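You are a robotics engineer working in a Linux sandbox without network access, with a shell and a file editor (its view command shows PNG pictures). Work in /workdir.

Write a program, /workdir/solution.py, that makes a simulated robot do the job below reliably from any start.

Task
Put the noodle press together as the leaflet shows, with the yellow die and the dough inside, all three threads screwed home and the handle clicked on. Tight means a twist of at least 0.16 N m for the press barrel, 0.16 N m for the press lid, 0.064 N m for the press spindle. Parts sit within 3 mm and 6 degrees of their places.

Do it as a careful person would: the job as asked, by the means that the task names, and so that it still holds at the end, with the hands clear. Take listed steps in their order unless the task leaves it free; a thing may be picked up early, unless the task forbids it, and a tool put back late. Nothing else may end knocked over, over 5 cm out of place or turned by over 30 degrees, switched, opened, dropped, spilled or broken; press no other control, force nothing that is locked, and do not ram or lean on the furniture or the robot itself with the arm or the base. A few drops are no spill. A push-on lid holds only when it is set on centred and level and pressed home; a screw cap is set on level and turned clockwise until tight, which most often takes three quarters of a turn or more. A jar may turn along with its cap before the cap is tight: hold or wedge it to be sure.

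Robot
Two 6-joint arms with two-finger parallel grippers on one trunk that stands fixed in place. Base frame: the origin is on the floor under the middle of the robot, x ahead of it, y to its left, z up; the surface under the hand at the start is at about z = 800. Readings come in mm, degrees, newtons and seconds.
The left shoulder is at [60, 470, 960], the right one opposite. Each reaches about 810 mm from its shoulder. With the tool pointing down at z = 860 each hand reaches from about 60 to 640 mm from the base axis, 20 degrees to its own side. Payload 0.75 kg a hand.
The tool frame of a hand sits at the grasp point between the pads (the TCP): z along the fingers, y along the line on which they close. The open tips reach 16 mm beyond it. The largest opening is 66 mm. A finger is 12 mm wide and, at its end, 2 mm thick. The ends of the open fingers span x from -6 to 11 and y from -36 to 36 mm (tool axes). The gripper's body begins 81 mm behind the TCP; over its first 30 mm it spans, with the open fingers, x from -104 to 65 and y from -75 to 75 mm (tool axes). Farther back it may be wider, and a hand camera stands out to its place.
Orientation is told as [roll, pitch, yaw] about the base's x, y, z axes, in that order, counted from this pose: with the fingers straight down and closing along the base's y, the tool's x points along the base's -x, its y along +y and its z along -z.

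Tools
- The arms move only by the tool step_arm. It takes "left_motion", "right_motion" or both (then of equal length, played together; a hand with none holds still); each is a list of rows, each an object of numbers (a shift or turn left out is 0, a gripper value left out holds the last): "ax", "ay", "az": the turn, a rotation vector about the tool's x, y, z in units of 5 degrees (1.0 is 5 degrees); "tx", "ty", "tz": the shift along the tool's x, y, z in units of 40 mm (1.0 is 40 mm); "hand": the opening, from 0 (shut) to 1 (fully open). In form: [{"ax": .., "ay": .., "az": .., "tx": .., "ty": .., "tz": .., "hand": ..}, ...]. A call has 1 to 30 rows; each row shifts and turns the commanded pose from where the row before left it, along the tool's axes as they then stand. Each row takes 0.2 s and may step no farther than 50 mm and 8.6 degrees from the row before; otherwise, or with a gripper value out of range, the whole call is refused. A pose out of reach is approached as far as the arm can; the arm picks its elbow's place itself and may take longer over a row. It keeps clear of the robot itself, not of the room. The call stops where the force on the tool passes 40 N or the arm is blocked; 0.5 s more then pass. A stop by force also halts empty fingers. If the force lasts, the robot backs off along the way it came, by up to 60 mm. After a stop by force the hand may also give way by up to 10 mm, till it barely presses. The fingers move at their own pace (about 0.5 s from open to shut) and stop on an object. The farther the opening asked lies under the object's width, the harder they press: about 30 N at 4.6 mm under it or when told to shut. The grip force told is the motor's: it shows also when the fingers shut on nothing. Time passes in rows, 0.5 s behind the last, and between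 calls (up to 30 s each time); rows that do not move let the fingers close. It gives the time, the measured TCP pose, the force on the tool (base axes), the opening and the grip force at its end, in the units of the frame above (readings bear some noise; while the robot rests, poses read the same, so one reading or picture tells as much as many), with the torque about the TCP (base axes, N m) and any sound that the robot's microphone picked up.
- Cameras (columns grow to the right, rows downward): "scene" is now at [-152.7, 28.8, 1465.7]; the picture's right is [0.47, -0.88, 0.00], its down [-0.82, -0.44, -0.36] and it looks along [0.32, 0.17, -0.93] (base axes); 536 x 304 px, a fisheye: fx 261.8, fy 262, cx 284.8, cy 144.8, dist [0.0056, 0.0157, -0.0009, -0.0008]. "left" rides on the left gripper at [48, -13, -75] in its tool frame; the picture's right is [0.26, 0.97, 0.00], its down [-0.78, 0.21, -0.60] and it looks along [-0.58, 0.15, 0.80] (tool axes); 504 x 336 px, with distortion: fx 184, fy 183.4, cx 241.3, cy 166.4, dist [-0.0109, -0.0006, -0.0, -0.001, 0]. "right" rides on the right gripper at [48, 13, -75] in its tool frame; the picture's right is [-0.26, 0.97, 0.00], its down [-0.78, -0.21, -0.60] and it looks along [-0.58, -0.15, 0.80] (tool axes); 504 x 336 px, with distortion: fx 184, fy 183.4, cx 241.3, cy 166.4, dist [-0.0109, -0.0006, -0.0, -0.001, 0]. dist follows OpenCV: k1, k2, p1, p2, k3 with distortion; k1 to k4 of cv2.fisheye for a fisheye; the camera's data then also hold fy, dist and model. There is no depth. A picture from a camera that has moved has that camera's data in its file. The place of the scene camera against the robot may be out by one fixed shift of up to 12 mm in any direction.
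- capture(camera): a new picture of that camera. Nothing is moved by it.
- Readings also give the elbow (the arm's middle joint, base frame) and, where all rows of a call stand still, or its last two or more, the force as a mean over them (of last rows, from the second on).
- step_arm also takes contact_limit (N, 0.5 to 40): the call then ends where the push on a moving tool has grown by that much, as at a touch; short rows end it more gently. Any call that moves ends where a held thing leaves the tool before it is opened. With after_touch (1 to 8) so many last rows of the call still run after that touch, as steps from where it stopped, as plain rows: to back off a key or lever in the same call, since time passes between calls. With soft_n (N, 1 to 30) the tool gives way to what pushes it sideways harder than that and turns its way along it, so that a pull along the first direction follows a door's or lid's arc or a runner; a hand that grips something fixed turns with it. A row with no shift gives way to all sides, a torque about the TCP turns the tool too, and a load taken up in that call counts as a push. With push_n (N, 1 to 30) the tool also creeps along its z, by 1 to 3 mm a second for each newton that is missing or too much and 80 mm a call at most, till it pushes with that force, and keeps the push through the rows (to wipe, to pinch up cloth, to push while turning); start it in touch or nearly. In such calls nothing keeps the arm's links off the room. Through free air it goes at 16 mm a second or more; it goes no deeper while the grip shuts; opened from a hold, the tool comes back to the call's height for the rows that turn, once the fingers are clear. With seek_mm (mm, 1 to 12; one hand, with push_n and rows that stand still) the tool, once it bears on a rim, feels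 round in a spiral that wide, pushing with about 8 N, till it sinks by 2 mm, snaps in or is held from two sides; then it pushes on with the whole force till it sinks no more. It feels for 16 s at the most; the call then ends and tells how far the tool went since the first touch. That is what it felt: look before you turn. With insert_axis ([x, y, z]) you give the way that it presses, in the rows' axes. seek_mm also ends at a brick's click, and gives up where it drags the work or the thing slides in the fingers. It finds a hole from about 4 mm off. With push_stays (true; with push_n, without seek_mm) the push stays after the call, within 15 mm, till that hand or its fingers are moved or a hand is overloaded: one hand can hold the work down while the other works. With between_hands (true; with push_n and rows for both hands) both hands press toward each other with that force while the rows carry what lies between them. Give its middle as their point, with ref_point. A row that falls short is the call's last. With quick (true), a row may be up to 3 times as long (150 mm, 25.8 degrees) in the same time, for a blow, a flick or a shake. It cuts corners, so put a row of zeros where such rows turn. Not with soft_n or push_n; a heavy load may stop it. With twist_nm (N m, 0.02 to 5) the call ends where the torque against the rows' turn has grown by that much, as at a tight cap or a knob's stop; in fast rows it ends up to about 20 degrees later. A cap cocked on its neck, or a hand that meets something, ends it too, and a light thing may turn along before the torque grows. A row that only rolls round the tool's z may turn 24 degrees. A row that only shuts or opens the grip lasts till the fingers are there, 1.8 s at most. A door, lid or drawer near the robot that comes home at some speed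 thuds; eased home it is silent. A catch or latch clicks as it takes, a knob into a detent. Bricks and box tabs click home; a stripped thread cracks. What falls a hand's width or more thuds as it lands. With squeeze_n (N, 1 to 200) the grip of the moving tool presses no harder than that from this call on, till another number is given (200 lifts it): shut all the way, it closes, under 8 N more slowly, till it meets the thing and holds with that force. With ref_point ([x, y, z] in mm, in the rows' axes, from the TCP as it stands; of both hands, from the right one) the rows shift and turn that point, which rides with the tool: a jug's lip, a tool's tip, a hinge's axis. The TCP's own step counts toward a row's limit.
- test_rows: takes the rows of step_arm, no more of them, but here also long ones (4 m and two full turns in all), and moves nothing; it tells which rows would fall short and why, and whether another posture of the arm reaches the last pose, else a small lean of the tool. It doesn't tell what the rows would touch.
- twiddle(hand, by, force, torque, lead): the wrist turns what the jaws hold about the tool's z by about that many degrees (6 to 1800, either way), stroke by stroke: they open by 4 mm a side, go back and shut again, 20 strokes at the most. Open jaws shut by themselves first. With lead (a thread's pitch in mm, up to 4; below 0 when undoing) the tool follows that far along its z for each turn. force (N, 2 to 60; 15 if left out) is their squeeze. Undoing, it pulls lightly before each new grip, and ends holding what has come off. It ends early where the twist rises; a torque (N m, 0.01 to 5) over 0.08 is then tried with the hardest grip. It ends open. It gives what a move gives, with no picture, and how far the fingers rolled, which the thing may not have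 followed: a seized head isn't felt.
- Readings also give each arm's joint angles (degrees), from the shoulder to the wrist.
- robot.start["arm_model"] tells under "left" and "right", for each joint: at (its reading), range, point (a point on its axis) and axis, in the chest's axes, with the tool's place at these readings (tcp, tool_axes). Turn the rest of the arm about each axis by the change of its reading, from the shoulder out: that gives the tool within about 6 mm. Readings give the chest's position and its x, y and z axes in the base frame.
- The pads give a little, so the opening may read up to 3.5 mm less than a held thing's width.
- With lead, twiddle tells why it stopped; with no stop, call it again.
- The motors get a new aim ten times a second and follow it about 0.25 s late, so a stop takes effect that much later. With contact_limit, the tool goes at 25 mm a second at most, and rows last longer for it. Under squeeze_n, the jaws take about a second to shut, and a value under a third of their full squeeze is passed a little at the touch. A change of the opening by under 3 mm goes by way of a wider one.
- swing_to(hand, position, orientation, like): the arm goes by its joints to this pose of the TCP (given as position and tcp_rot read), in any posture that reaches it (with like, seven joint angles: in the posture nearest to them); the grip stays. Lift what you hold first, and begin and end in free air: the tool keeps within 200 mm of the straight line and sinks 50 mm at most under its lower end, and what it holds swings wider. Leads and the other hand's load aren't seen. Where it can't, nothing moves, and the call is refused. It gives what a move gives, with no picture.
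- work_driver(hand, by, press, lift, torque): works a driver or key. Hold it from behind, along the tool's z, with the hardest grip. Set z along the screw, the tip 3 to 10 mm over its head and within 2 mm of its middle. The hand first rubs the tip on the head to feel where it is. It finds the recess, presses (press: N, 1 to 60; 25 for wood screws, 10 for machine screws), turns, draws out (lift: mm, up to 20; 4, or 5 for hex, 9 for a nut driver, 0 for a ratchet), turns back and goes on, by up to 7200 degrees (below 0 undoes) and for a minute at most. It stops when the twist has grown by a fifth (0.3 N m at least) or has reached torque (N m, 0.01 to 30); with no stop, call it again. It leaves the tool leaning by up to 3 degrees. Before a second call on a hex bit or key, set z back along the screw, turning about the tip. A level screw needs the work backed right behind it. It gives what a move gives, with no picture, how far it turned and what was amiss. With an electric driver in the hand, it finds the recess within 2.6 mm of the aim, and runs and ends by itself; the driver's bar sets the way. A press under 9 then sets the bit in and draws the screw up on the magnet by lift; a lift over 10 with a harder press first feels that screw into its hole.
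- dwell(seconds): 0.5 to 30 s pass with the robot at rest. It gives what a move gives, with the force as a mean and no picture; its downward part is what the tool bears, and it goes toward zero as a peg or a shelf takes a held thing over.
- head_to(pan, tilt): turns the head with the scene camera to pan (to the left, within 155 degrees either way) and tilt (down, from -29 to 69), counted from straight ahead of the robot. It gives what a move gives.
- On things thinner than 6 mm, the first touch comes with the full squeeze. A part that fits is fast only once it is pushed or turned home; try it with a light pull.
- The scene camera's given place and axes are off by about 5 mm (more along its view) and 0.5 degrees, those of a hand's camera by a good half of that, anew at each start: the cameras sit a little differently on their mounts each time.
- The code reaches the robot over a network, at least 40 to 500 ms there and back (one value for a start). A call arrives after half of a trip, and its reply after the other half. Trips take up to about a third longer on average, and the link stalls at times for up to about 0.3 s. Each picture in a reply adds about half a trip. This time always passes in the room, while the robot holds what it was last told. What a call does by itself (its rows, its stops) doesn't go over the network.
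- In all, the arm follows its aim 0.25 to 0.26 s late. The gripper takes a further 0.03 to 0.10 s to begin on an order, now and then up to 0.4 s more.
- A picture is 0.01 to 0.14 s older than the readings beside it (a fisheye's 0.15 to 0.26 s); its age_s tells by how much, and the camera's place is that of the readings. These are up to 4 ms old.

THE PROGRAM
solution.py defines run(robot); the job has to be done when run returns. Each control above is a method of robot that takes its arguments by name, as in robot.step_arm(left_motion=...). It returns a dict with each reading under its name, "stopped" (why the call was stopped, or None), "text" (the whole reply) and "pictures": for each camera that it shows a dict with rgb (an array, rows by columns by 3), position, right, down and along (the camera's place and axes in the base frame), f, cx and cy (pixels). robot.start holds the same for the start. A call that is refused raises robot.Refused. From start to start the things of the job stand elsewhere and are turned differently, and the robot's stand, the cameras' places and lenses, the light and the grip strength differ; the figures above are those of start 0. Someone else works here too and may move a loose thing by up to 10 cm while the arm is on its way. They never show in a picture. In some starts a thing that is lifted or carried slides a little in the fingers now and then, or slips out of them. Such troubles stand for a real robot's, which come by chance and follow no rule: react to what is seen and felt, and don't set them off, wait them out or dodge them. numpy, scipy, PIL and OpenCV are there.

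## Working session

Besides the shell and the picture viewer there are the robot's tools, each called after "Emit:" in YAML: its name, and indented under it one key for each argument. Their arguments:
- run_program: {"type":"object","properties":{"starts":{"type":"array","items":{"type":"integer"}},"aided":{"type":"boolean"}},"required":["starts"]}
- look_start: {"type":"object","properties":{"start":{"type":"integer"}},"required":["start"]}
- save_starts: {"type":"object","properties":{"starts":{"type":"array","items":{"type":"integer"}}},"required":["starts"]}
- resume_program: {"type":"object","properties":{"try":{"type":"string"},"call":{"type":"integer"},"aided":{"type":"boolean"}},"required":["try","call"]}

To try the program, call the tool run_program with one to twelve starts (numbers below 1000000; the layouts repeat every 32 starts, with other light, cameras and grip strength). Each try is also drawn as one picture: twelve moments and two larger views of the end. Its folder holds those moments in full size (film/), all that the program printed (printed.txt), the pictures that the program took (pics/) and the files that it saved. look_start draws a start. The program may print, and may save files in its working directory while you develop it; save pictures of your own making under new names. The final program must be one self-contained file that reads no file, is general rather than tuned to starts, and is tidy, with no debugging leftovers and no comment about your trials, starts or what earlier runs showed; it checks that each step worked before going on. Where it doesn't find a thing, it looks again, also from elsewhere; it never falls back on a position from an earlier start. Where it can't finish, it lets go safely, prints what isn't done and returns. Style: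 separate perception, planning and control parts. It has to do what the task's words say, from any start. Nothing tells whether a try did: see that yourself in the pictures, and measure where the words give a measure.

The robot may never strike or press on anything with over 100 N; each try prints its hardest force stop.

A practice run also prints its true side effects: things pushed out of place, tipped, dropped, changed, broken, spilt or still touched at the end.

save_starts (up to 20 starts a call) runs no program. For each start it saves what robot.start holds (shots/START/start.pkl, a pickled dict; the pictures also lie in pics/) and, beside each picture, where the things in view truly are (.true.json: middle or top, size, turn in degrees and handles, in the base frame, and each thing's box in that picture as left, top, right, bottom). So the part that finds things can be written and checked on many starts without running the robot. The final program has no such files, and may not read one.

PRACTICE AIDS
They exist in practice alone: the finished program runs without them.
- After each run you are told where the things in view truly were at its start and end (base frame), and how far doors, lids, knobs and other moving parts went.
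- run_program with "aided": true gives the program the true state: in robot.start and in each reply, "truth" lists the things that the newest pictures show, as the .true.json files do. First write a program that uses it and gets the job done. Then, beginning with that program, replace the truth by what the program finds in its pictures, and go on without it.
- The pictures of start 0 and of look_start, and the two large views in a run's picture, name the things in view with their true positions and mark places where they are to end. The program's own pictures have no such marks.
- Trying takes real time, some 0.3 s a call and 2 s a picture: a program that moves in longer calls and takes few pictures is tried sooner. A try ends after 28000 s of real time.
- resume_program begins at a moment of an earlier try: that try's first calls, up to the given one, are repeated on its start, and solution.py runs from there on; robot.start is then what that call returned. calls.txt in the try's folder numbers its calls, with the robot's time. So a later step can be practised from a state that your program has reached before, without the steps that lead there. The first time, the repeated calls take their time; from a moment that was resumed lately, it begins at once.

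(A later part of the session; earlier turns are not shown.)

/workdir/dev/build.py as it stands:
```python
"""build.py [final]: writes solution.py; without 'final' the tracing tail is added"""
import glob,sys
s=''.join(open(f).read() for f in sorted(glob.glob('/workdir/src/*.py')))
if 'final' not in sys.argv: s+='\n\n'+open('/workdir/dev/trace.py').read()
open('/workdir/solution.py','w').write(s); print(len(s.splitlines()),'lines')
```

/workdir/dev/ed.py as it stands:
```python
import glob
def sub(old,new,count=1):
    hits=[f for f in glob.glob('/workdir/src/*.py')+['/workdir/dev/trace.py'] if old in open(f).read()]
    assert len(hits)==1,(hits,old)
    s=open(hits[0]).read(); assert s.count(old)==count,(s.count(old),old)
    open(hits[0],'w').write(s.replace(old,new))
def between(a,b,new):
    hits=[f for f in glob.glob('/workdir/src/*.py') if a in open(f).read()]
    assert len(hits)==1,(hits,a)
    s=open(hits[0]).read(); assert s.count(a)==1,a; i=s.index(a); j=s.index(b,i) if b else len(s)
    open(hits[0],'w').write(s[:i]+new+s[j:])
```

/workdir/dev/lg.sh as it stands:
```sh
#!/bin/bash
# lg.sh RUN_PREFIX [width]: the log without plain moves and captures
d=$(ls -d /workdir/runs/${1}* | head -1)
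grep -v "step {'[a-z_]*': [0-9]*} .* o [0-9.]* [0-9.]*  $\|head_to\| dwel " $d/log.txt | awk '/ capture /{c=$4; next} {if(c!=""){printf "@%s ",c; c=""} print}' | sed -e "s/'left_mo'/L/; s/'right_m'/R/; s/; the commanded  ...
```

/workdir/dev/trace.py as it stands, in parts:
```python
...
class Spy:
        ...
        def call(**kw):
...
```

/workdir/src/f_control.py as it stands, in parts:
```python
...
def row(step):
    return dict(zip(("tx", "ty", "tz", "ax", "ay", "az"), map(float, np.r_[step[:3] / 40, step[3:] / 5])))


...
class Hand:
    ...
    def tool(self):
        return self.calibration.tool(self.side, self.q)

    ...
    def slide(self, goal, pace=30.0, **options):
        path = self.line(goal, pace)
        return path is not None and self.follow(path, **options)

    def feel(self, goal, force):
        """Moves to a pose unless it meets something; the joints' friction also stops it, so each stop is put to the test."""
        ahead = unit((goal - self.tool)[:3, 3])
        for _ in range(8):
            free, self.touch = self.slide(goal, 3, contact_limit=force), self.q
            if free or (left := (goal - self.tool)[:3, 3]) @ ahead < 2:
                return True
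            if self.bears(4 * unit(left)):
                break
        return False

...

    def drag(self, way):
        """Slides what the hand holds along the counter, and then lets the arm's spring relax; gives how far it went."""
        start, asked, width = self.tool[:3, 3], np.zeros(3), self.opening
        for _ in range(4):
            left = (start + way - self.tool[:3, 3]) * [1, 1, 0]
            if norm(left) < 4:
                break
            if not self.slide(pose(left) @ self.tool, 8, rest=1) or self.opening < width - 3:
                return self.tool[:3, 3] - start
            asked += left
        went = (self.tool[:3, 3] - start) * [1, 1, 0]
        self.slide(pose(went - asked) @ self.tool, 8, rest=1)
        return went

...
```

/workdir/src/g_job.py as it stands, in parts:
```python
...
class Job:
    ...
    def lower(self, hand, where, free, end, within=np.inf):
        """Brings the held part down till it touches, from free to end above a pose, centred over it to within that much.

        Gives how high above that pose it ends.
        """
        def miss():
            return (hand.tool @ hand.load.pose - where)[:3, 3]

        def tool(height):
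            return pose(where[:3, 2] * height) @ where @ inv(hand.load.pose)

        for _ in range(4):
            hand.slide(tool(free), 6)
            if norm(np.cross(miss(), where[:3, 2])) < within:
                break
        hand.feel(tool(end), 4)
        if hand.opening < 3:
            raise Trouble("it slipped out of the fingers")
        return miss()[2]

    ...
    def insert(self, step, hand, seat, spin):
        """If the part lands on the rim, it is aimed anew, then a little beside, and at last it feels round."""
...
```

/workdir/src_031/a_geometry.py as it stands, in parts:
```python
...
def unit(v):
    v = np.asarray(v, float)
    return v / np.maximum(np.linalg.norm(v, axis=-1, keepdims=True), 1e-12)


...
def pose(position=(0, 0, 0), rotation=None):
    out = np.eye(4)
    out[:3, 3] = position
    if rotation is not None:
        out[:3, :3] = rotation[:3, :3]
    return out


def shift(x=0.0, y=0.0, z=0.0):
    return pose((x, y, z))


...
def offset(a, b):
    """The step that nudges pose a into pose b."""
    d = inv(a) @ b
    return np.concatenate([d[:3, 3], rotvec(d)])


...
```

```bash
cd /workdir; sed -i 's/for l in open(d+.\/log.txt.):/for l in __import__("subprocess").run(["\/workdir\/dev\/l",d.split("\/")[-1],"300"],capture_output=True,text=True).stdout.splitlines():/' dev/pk.py; python3 dev/pk.py 028 030 031
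```

```text
die [0, 0, 0, 0, 0, 0, 0, 0, 0, 0, 0, 0, 1, 1, 1, 1, 1, 1, 1, 1, 1, 1, 1, 1, 1, 1, 1, 1, 1, 1, 1, 1, 1, 2, 3]
barrel [0, 0, 0, 0, 0, 0, 0, 0, 0, 0, 0, 1, 1, 1, 1, 1, 1, 1, 1, 1, 1, 1, 1, 1, 1, 1, 1, 1, 1, 1, 1, 1, 1, 5]
  rms 3.83 rms diff 3.87 half 3.65
dough [0, 0, 0, 0, 0, 0, 0, 0, 0, 0, 0, 1, 1, 1, 1, 1, 1, 1, 1, 1, 1, 1, 1, 1, 1, 1, 1, 1, 1, 1, 1, 1, 1, 1]
piston [0, 0, 0, 0, 0, 0, 0, 0, 0, 0, 0, 1, 1, 1, 1, 1, 1, 1, 1, 1, 1, 1, 1, 1, 1, 1, 1, 1, 1, 1, 1, 2, 3, 6]
  rms 2.07 rms diff 3.27 half 2.65
lid [0, 0, 0, 0, 0, 0, 0, 0, 0, 0, 1, 1, 1, 1, 1, 1, 1, 1, 1, 1, 1, 1, 1, 1, 1, 1, 2, 2, 2, 2, 2, 2, 3]
  rms 1.24 rms diff 2.34 half 1.65
spindle [0, 0, 0, 0, 0, 0, 0, 0, 0, 0, 2, 2, 2, 2, 2, 2, 2, 2, 2, 2, 2, 2, 2, 2, 2, 2, 2, 3, 3, 3, 5, 12]
  rms 2.1 rms diff 2.79 half 2.26
handle [0, 0, 0, 0, 0, 0, 0, 0, 0, 1, 1, 1, 1, 1, 1, 1, 1, 2, 2, 2, 2, 2, 2, 2, 2, 4, 5, 6, 6, 13]
  rms 2.29 rms diff 2.52 half 1.99
028_start10 
028_start11 
028_start14 
028_start15 
028_start16 
028_start2 
028_start22 
028_start25 
028_start8 
030_start1 255:2.6/2.4 243:0.8/1.6
030_start19 256:4.0/1.2 258:5.2/4.2 258:3.0/2.0 257:1.3/2.2 256:1.9/1.3
030_start21 258:4.9/6.4 245:0.9/1.0
030_start23 246:0.4/0.4
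030_start26 259:5.0/3.7 247:1.9/1.2
030_start28 247:1.3/1.3
030_start29 256:1.7/2.4 257:1.7/2.4 256:2.7/2.6 260:2.6/4.1 260:1.8/3.3 257:1.3/0.9
030_start5 255:1.6/1.2 244:0.8/1.4
030_start7 243:1.1/1.0
031_start12 258:1.6/1.3 244:1.7/1.1
031_start14 257:2.1/2.1 258:1.6/1.2 259:3.4/6.1 259:2.5/2.8 261:4.1/6.0 260:1.3/2.3 258:3.3/3.5 258:2.0/2.2 259:1.1/1.5 259:2.4/4.4 259:2.2/1.5 258:3.8/5.5 259:0.7/2.5
031_start19 257:3.7/4.5 257:1.8/1.9 257:2.1/5.4 244:0.8/1.1
031_start20 258:2.4/1.4 244:0.7/2.5
031_start23 245:1.0/0.8
031_start24 246:1.9/0.4
031_start25 257:5.1/5.9 245:1.2/2.3
031_start27 244:1.1/1.0
031_start29 255:1.3/0.8 254:2.1/2.1 257:1.0/4.3 251:3.0/1.9 254:3.3/3.3 242:2.0/5.8
031_start30 246:1.4/0.4
031_start31 245:2.2/1.2
031_start5 260:0.5/1.5 243:1.3/1.7
```

```bash
cd /workdir; for s in 12:865 12:877 23:872 25:1182; do r=031_start${s%:*}; dev/lg.sh $r 190 >/dev/null; grep -B14 "PRINT ${s#*:}\|PRINT $((${s#*:}-1))" runs/$r/log.txt | cut -c1-210 | sed 's/  */ /g' | tail -13; echo; done
```

```text
 #464 852.4 step {'left_mo': 5} [365.3, 86.4, 1092.0] [-0.5, -2.6, -113.5] F [-3.9, 5.4, -3.5] T [-0.09, -0.09, -0.01] o 43.9 0.1 
 #465 853.4 step {'left_mo': 1} [365.4, 86.3, 1092.1] [-0.5, -2.6, -113.5] F [-3.7, 5.8, -4.8] T [-0.08, -0.08, 0.01] o 43.9 0.2 
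 #466 860.2 step {'left_mo': 29} [366.9, 84.6, 1088.3] [1.0, 2.8, 72.4] F [0.1, 0.1, -0.7] T [0.0, -0.03, -0.02] o 43.9 0.0 
 #467 capture left 105
find_press s0.81 sh0.72 d[-0.6 -0.7 0.8 0.2 0.1 0. ] at[366.4 90.9] y-90.1 T[368 88 841] t0 y90 z0 
 #468 861.5 step {'left_mo': 2} [363.3, 87.4, 1083.8] [-0.4, 4.2, 72.9] F [4.2, -5.4, 3.2] T [0.08, 0.09, 0.01] o 43.9 0.0 
 #469 862.3 step {'left_mo': 1} [363.8, 85.4, 1073.7] [0.8, 3.2, 73.5] F [-3.6, 4.2, -2.0] T [-0.03, 0.05, -0.02] o 43.9 0.1 
 #470 863.6 step {'left_mo': 5, 'contact': 6} [364.9, 84.2, 1066.9] [0.6, 3.2, 73.3] F [0.3, -0.1, -1.2] T [-0.11, -0.05, 0.01] o 43.9 0.0 stopped in row 3 (left hand): the force on the tool changed by as much
 #471 864.4 step {'left_mo': 1} [363.0, 86.9, 1066.5] [0.0, 3.5, 73.3] F [4.7, -6.2, 2.6] T [0.06, 0.07, 0.0] o 43.9 0.1 
 #472 865.2 step {'left_mo': 1} [362.4, 87.7, 1068.2] [0.0, 3.5, 73.3] F [-0.8, 1.1, -2.0] T [-0.05, -0.11, 0.01] o 43.9 0.1 
bears True z1066.4 
approach False [ -1.8 2. -18.8 0.5 0.1 -0.1] 
PRINT 865.2 spindle: the fingers met something on the way to it

> screw spindle t=868.4 cpu=195
 #477 870.2 step {'left_mo': 1} [363.0, 86.8, 1101.3] [-0.2, 3.6, 72.8] F [0.2, -2.1, 2.0] T [0.09, 0.05, 0.0] o 43.9 0.0 
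 #478 871.9 step {'left_mo': 4} [363.5, 85.5, 1097.0] [0.3, 3.4, 72.8] F [-0.7, 1.3, -0.6] T [0.06, 0.01, 0.01] o 43.9 0.0 
 #479 capture left 107
find_press s0.80 sh0.73 d[-0.4 -0.1 0.7 0.2 0.1 0.1] at[365.7 91.3] y-90.1 T[368 88 841] t0 y90 z0 
 #480 873.3 step {'left_mo': 2} [363.8, 85.7, 1081.9] [0.7, 3.2, 72.8] F [4.7, -6.2, 2.9] T [0.07, 0.13, -0.03] o 43.9 0.1 
 #481 874.2 step {'left_mo': 1} [363.9, 86.3, 1074.4] [0.4, 3.3, 72.9] F [3.3, -2.7, -0.7] T [-0.03, 0.01, -0.04] o 43.9 0.1 
 #482 875.4 step {'left_mo': 5, 'contact': 6} [364.3, 85.9, 1068.4] [0.6, 3.1, 73.3] F [5.5, -5.1, 3.0] T [0.09, 0.11, 0.0] o 43.9 0.1 stopped in row 3 (left hand): the force on the tool changed by as much as 
 #483 876.4 step {'left_mo': 2} [363.3, 87.4, 1068.0] [0.1, 3.5, 73.5] F [4.4, -5.8, 2.6] T [0.07, 0.06, 0.01] o 43.9 0.0 
 #484 877.1 step {'left_mo': 1} [363.1, 88.1, 1068.4] [0.2, 3.4, 73.6] F [1.9, -1.4, -1.0] T [-0.07, -0.06, -0.02] o 43.9 0.0 
bears True z1066.5 
approach False [ -2.2 1.3 -17.8 0.3 0.1 -0.3] 
PRINT 877.1 spindle: the fingers met something on the way to it

 #445 857.8 step {'left_mo': 1} [383.2, 88.2, 1090.6] [0.7, -2.8, -125.4] F [-5.1, 4.4, -3.7] T [-0.03, -0.04, 0.01] o 43.7 0.1 
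 #446 864.9 step {'left_mo': 30} [383.9, 87.2, 1087.1] [1.4, 2.3, 80.1] F [3.8, -5.0, 2.1] T [0.05, 0.05, -0.01] o 43.7 0.2 
 #447 865.8 step {'left_mo': 1} [384.0, 87.1, 1086.9] [1.4, 2.3, 80.1] F [4.0, -4.3, 3.1] T [0.07, 0.06, 0.01] o 43.7 0.1 
 #448 capture left 100
find_press s0.82 sh0.90 d[-0.6 0. 0.8 -0.2 -0.4 -0.1] at[385.2 94.3] y-8.4 T[384 91 841] t0 y-9 z0 
 #449 867.3 step {'left_mo': 2} [378.3, 91.2, 1080.7] [0.6, 3.0, 80.6] F [5.1, -5.8, 2.5] T [0.01, 0.05, -0.07] o 43.7 0.0 
 #450 868.2 step {'left_mo': 1} [380.1, 90.4, 1075.0] [0.5, 3.0, 80.6] F [1.5, -0.7, 2.7] T [0.03, 0.09, -0.05] o 43.7 0.1 
 #451 869.6 step {'left_mo': 6, 'contact': 6} [381.2, 89.6, 1066.4] [0.8, 2.8, 80.7] F [5.1, -5.5, 2.4] T [0.05, 0.05, -0.02] o 43.7 0.1 stopped in row 2 (left hand): the force on the tool changed by as much a
 #452 870.7 step {'left_mo': 2} [379.2, 91.7, 1065.9] [0.2, 3.3, 80.3] F [5.2, -5.9, 3.2] T [0.0, 0.07, 0.01] o 43.7 0.2 
 #453 871.5 step {'left_mo': 1} [378.6, 92.5, 1066.9] [0.3, 3.2, 80.2] F [-0.9, 0.4, -2.4] T [-0.08, -0.04, 0.0] o 43.7 0.1 
bears True z1065.9 
approach False [ -2.6 2.3 -18.3 0.5 0.4 0.4] 
PRINT 871.5 spindle: the fingers met something on the way to it

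 #538 1171.9 step {'left_mo': 2} [496.9, 45.9, 833.0] [-1.1, 12.9, 85.6] F [6.8, -6.1, -1.2] T [0.1, 0.06, -0.03] o 41.9 0.0 
bears False z835.2 
 #539 1173.7 step {'left_mo': 2, 'contact': 6} [498.7, 44.4, 838.9] [-1.1, 12.9, 85.6] F [4.5, -2.9, 1.3] T [0.05, 0.12, -0.02] o 41.9 0.0 stopped in row 2 (left hand): the force on the tool changed by as much
 #540 1174.9 step {'left_mo': 2} [497.4, 46.8, 828.9] [-0.9, 12.9, 85.6] F [1.8, -2.1, 1.5] T [0.08, 0.01, -0.02] o 41.9 0.1 
bears False z831.2 
 #541 1176.3 step {'left_mo': 3, 'contact': 6} [498.6, 45.8, 835.3] [-1.0, 13.0, 85.4] F [2.0, -0.8, 1.2] T [0.1, 0.08, -0.04] o 41.9 0.1 stopped in row 3 (left hand): the force on the tool changed by as much 
 #542 1178.0 step {'left_mo': 3, 'contact': 6} [497.8, 46.8, 823.1] [-0.3, 12.4, 85.9] F [3.0, -2.1, 0.0] T [-0.06, -0.03, 0.02] o 41.9 0.0 stopped in row 3 (left hand): the force on the tool changed by as muc
 #543 1179.6 step {'left_mo': 2, 'contact': 6} [499.3, 44.3, 825.5] [-0.6, 12.6, 86.0] F [-0.6, -0.5, 0.8] T [-0.08, -0.08, 0.01] o 41.9 0.0 stopped in row 2 (left hand): the force on the tool changed by as mu
 #544 1180.7 step {'left_mo': 1} [499.2, 43.6, 824.0] [-0.3, 12.4, 86.1] F [-5.9, 4.8, 0.2] T [-0.11, -0.06, 0.0] o 41.9 0.1 
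 #545 1181.8 step {'left_mo': 1} [497.9, 44.5, 820.3] [-0.1, 12.2, 86.1] F [3.5, -2.4, 0.5] T [0.07, 0.08, 0.04] o 41.9 0.1 
bears True z822.5 
approach False [-3.5 1.2 6. -0.8 -0.7 -0.4] 
PRINT 1181.8 handle: the fingers met something on the way to it
```

```bash
cd /workdir; python3 - <<'E'
import sys; sys.path.insert(0,'/workdir/dev')
from ed import *
between("    def feel(self, goal, force):","    def drag(self, way):",'''    def feel(self, goal, ahead, force, shove=4):
        """Moves ahead to a pose unless it meets something; friction also stops the arm, so each stop is tested by a shove."""
        def left():
            return (goal - self.tool)[:3, 3] @ ahead

        for _ in range(8):
            free, self.touch = self.slide(goal, 3, contact_limit=force), self.q
            if not free and left() > 2 and self.bears(np.clip(left(), 4, shove) * unit((goal - self.tool)[:3, 3])):
                break
            if free or left() <= 2:
                return True
        return False

    def bears(self, way):
        """Whether the hand fails to follow a short way further; if so, the strain is taken off again."""
        start = self.tool
        self.slide(pose(way) @ start, 4)
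        if (self.tool - start)[:3, 3] @ unit(way) > 1.2:
            return False
        self.touch = self.q
        self.call([row(np.r_[-way @ start[:3, :3], 0, 0, 0])])
        return True

    def approach(self, goal, slack=4.5):
        """Glides in along the tool's axis in ever shorter legs; False if it ends more than slack short of the goal."""
        def back():
            return -offset(goal, self.tool)[2]

        free = all(self.slide(goal @ shift(z=-gap), 12) for gap in (back() - 12, 25) if gap >= 25)
        for gap in (10, 3, 0):
            if free and (back() > gap + 1 or not gap):
                free = self.feel(goal @ shift(z=-gap), goal[:3, 2], 6, shove=7)
        for _ in range(3):
            if (there := (np.abs(offset(goal, self.tool)[:3]) < [4, 5, slack]).all()) or (not free and back() > 0):
                break
            self.slide(goal, 3, contact_limit=8)
        return there

''')
sub("hand.feel(tool(end), 4)","hand.feel(tool(end), -where[:3, 2], 4)")
E
grep -n "feel" src/*.py dev/trace.py | cut -c1-150; python3 dev/build.py; for s in 29 27; do W=170 dev/s 031_start$s 'survey\|__init__' '> carry_out die' 16; done;  W=150 dev/s 031_start12 '> carry_out dough' '> carry_out piston' 30 | grep -v 'refine pick\|^lowest\|^find_press'
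```

```text
src/f_control.py:126:    def feel(self, goal, ahead, force, shove=4):
src/f_control.py:157:                free = self.feel(goal @ shift(z=-gap), goal[:3, 2], 6, shove=7)
src/g_job.py:172:        hand.feel(tool(end), -where[:3, 2], 4)
src/g_job.py:233:        """If the part lands on the rim, it is aimed anew, then a little beside, and at last it feels round."""
2589 lines
__init__ edge 300
find die s0.94 [496.3 240.1 810.1] t29 T[488 235 814] t29 y-109 z-6
find lid s0.73 [415.1 -245.6 825.5] t12 T[409 -250 823] t16 y-99 z-1
find handle s0.70 [362 -109.1 823] t2 T[354 -112 826] t0 y68 z10
find barrel s0.61 [546.7 -307.5 832.1] t88 T[539 -311 826] t90 y-165 z-1
find dough s0.79 [344.8 370.7 832.9] t2 T[343 370 835] t0 y-170 z10
find piston s0.59 [497 443.3 817.4] t3 T[491 438 822] t0 y79 z10
find spindle s0.62 [324.9 176.3 845] t0 T[318 172 846] t0 y124 z0
find holder s0.59 [399 -46.9 830.8] t1
> carry_out die t=118.8
__init__ edge 192
find die s0.94 [317.3 415.1 814.9] t3 T[318 413 818] t0 y-137 z10
find lid s0.82 [414.9 -115.7 826.3] t2 T[413 -115 825] t0 y85 z10
find handle s0.52 [330.2 -148.1 824.7] t2 T[329 -148 826] t0 y-67 z10
find barrel s0.71 [359.9 -29.3 860.6] t0 T[360 -28 860] t0 y-37 z10
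find dough s0.77 [401.6 336.2 833.9] t1 T[402 337 835] t0 y15 z10
find piston s0.59 [213.4 372.7 816.9] t17 T[214 372 818] t18 y173 z-1
find spindle s0.48 [221.1 -123.6 850.6] t1 T[221 -122 846] t0 y135 z0
find holder s0.62 [277 -4.7 827.9] t0
> carry_out die t=106.6
> carry_out dough t=342.5
dragging now 3.87 by [-67.5 -27.5 0] 0.57 left w51.2 lean0 tool-tilt0 hd0 across0.12
@48 find_press s0.78 sh0.77 d[-0.3 -0.1 -0.3 0.4 -0.3 -0.1]
approach True [0.6 0.6 2.1 -0.1 0.1 0.1] 
@49 find_press s0.73 sh0.75 d[-0.3 -0.3 0.3 0.3 -0.2 2.6]
@51 examine dough r60 s0.85 [489.6 299.5 833.7] t1 T[492 295 835] t0 y-71 z10
direct 0.21 left w41 lean0 tool-tilt0 hd76
approach True [-0.2 -0.2 1.8 -0.1 -0.2 0.3] 
@53 PRINT 406.4 dough: it slipped out of the fingers
> carry_out dough t=410.1
@55 examine dough r60 s0.81 [497.6 304 833.6] t2 T[500 300 835] t0 y-76 z10
direct 0.29 left w41 lean0 tool-tilt0 hd-161
approach True [-1 -0.4 1.7 0.3 -0.2 -0.1] 
@57 refit_held dough s0.82 sh0.89 d[0.1 0.1 0.8 -0.2 1.2 -0] [495.3 302.7 883.5] t1 T[499 299 885] t0 y-76 z60 
> set_on dough t=437
@58 refit_held dough s0.77 sh0.90 d[0.5 -0.5 -4.5 0.6 -2.5 0] [361.8 91.8 1025.1] t3 T[365 88 1025] t1 y12 z200 
sight rel[0.4 0.6 200.3] t2.5 
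@59 find_press s0.80 sh0.74 d[0 0.1 -0.1 0 -0.2 0.1]
sight rel[-1.2 0.9 176.1] t0.2 
lower 133.1 (to 134) miss[0 -0.4] touch[364.1 90.4 977.9] 
@60 find_press s0.79 sh0.70 d[0.1 -0.1 0.4 0.3 -0.1 -0]
sight rel[0.3 0.4 132.8] t0.3 
@61 find_press s0.80 sh0.87 d[-0.1 0.2 0.2 0 -0.1 0.1]
find_on_press dough s0.57 sh0.32 [0 -0.8 89.4] t2.8 T[362 88 917] t0 y13 z92 
```

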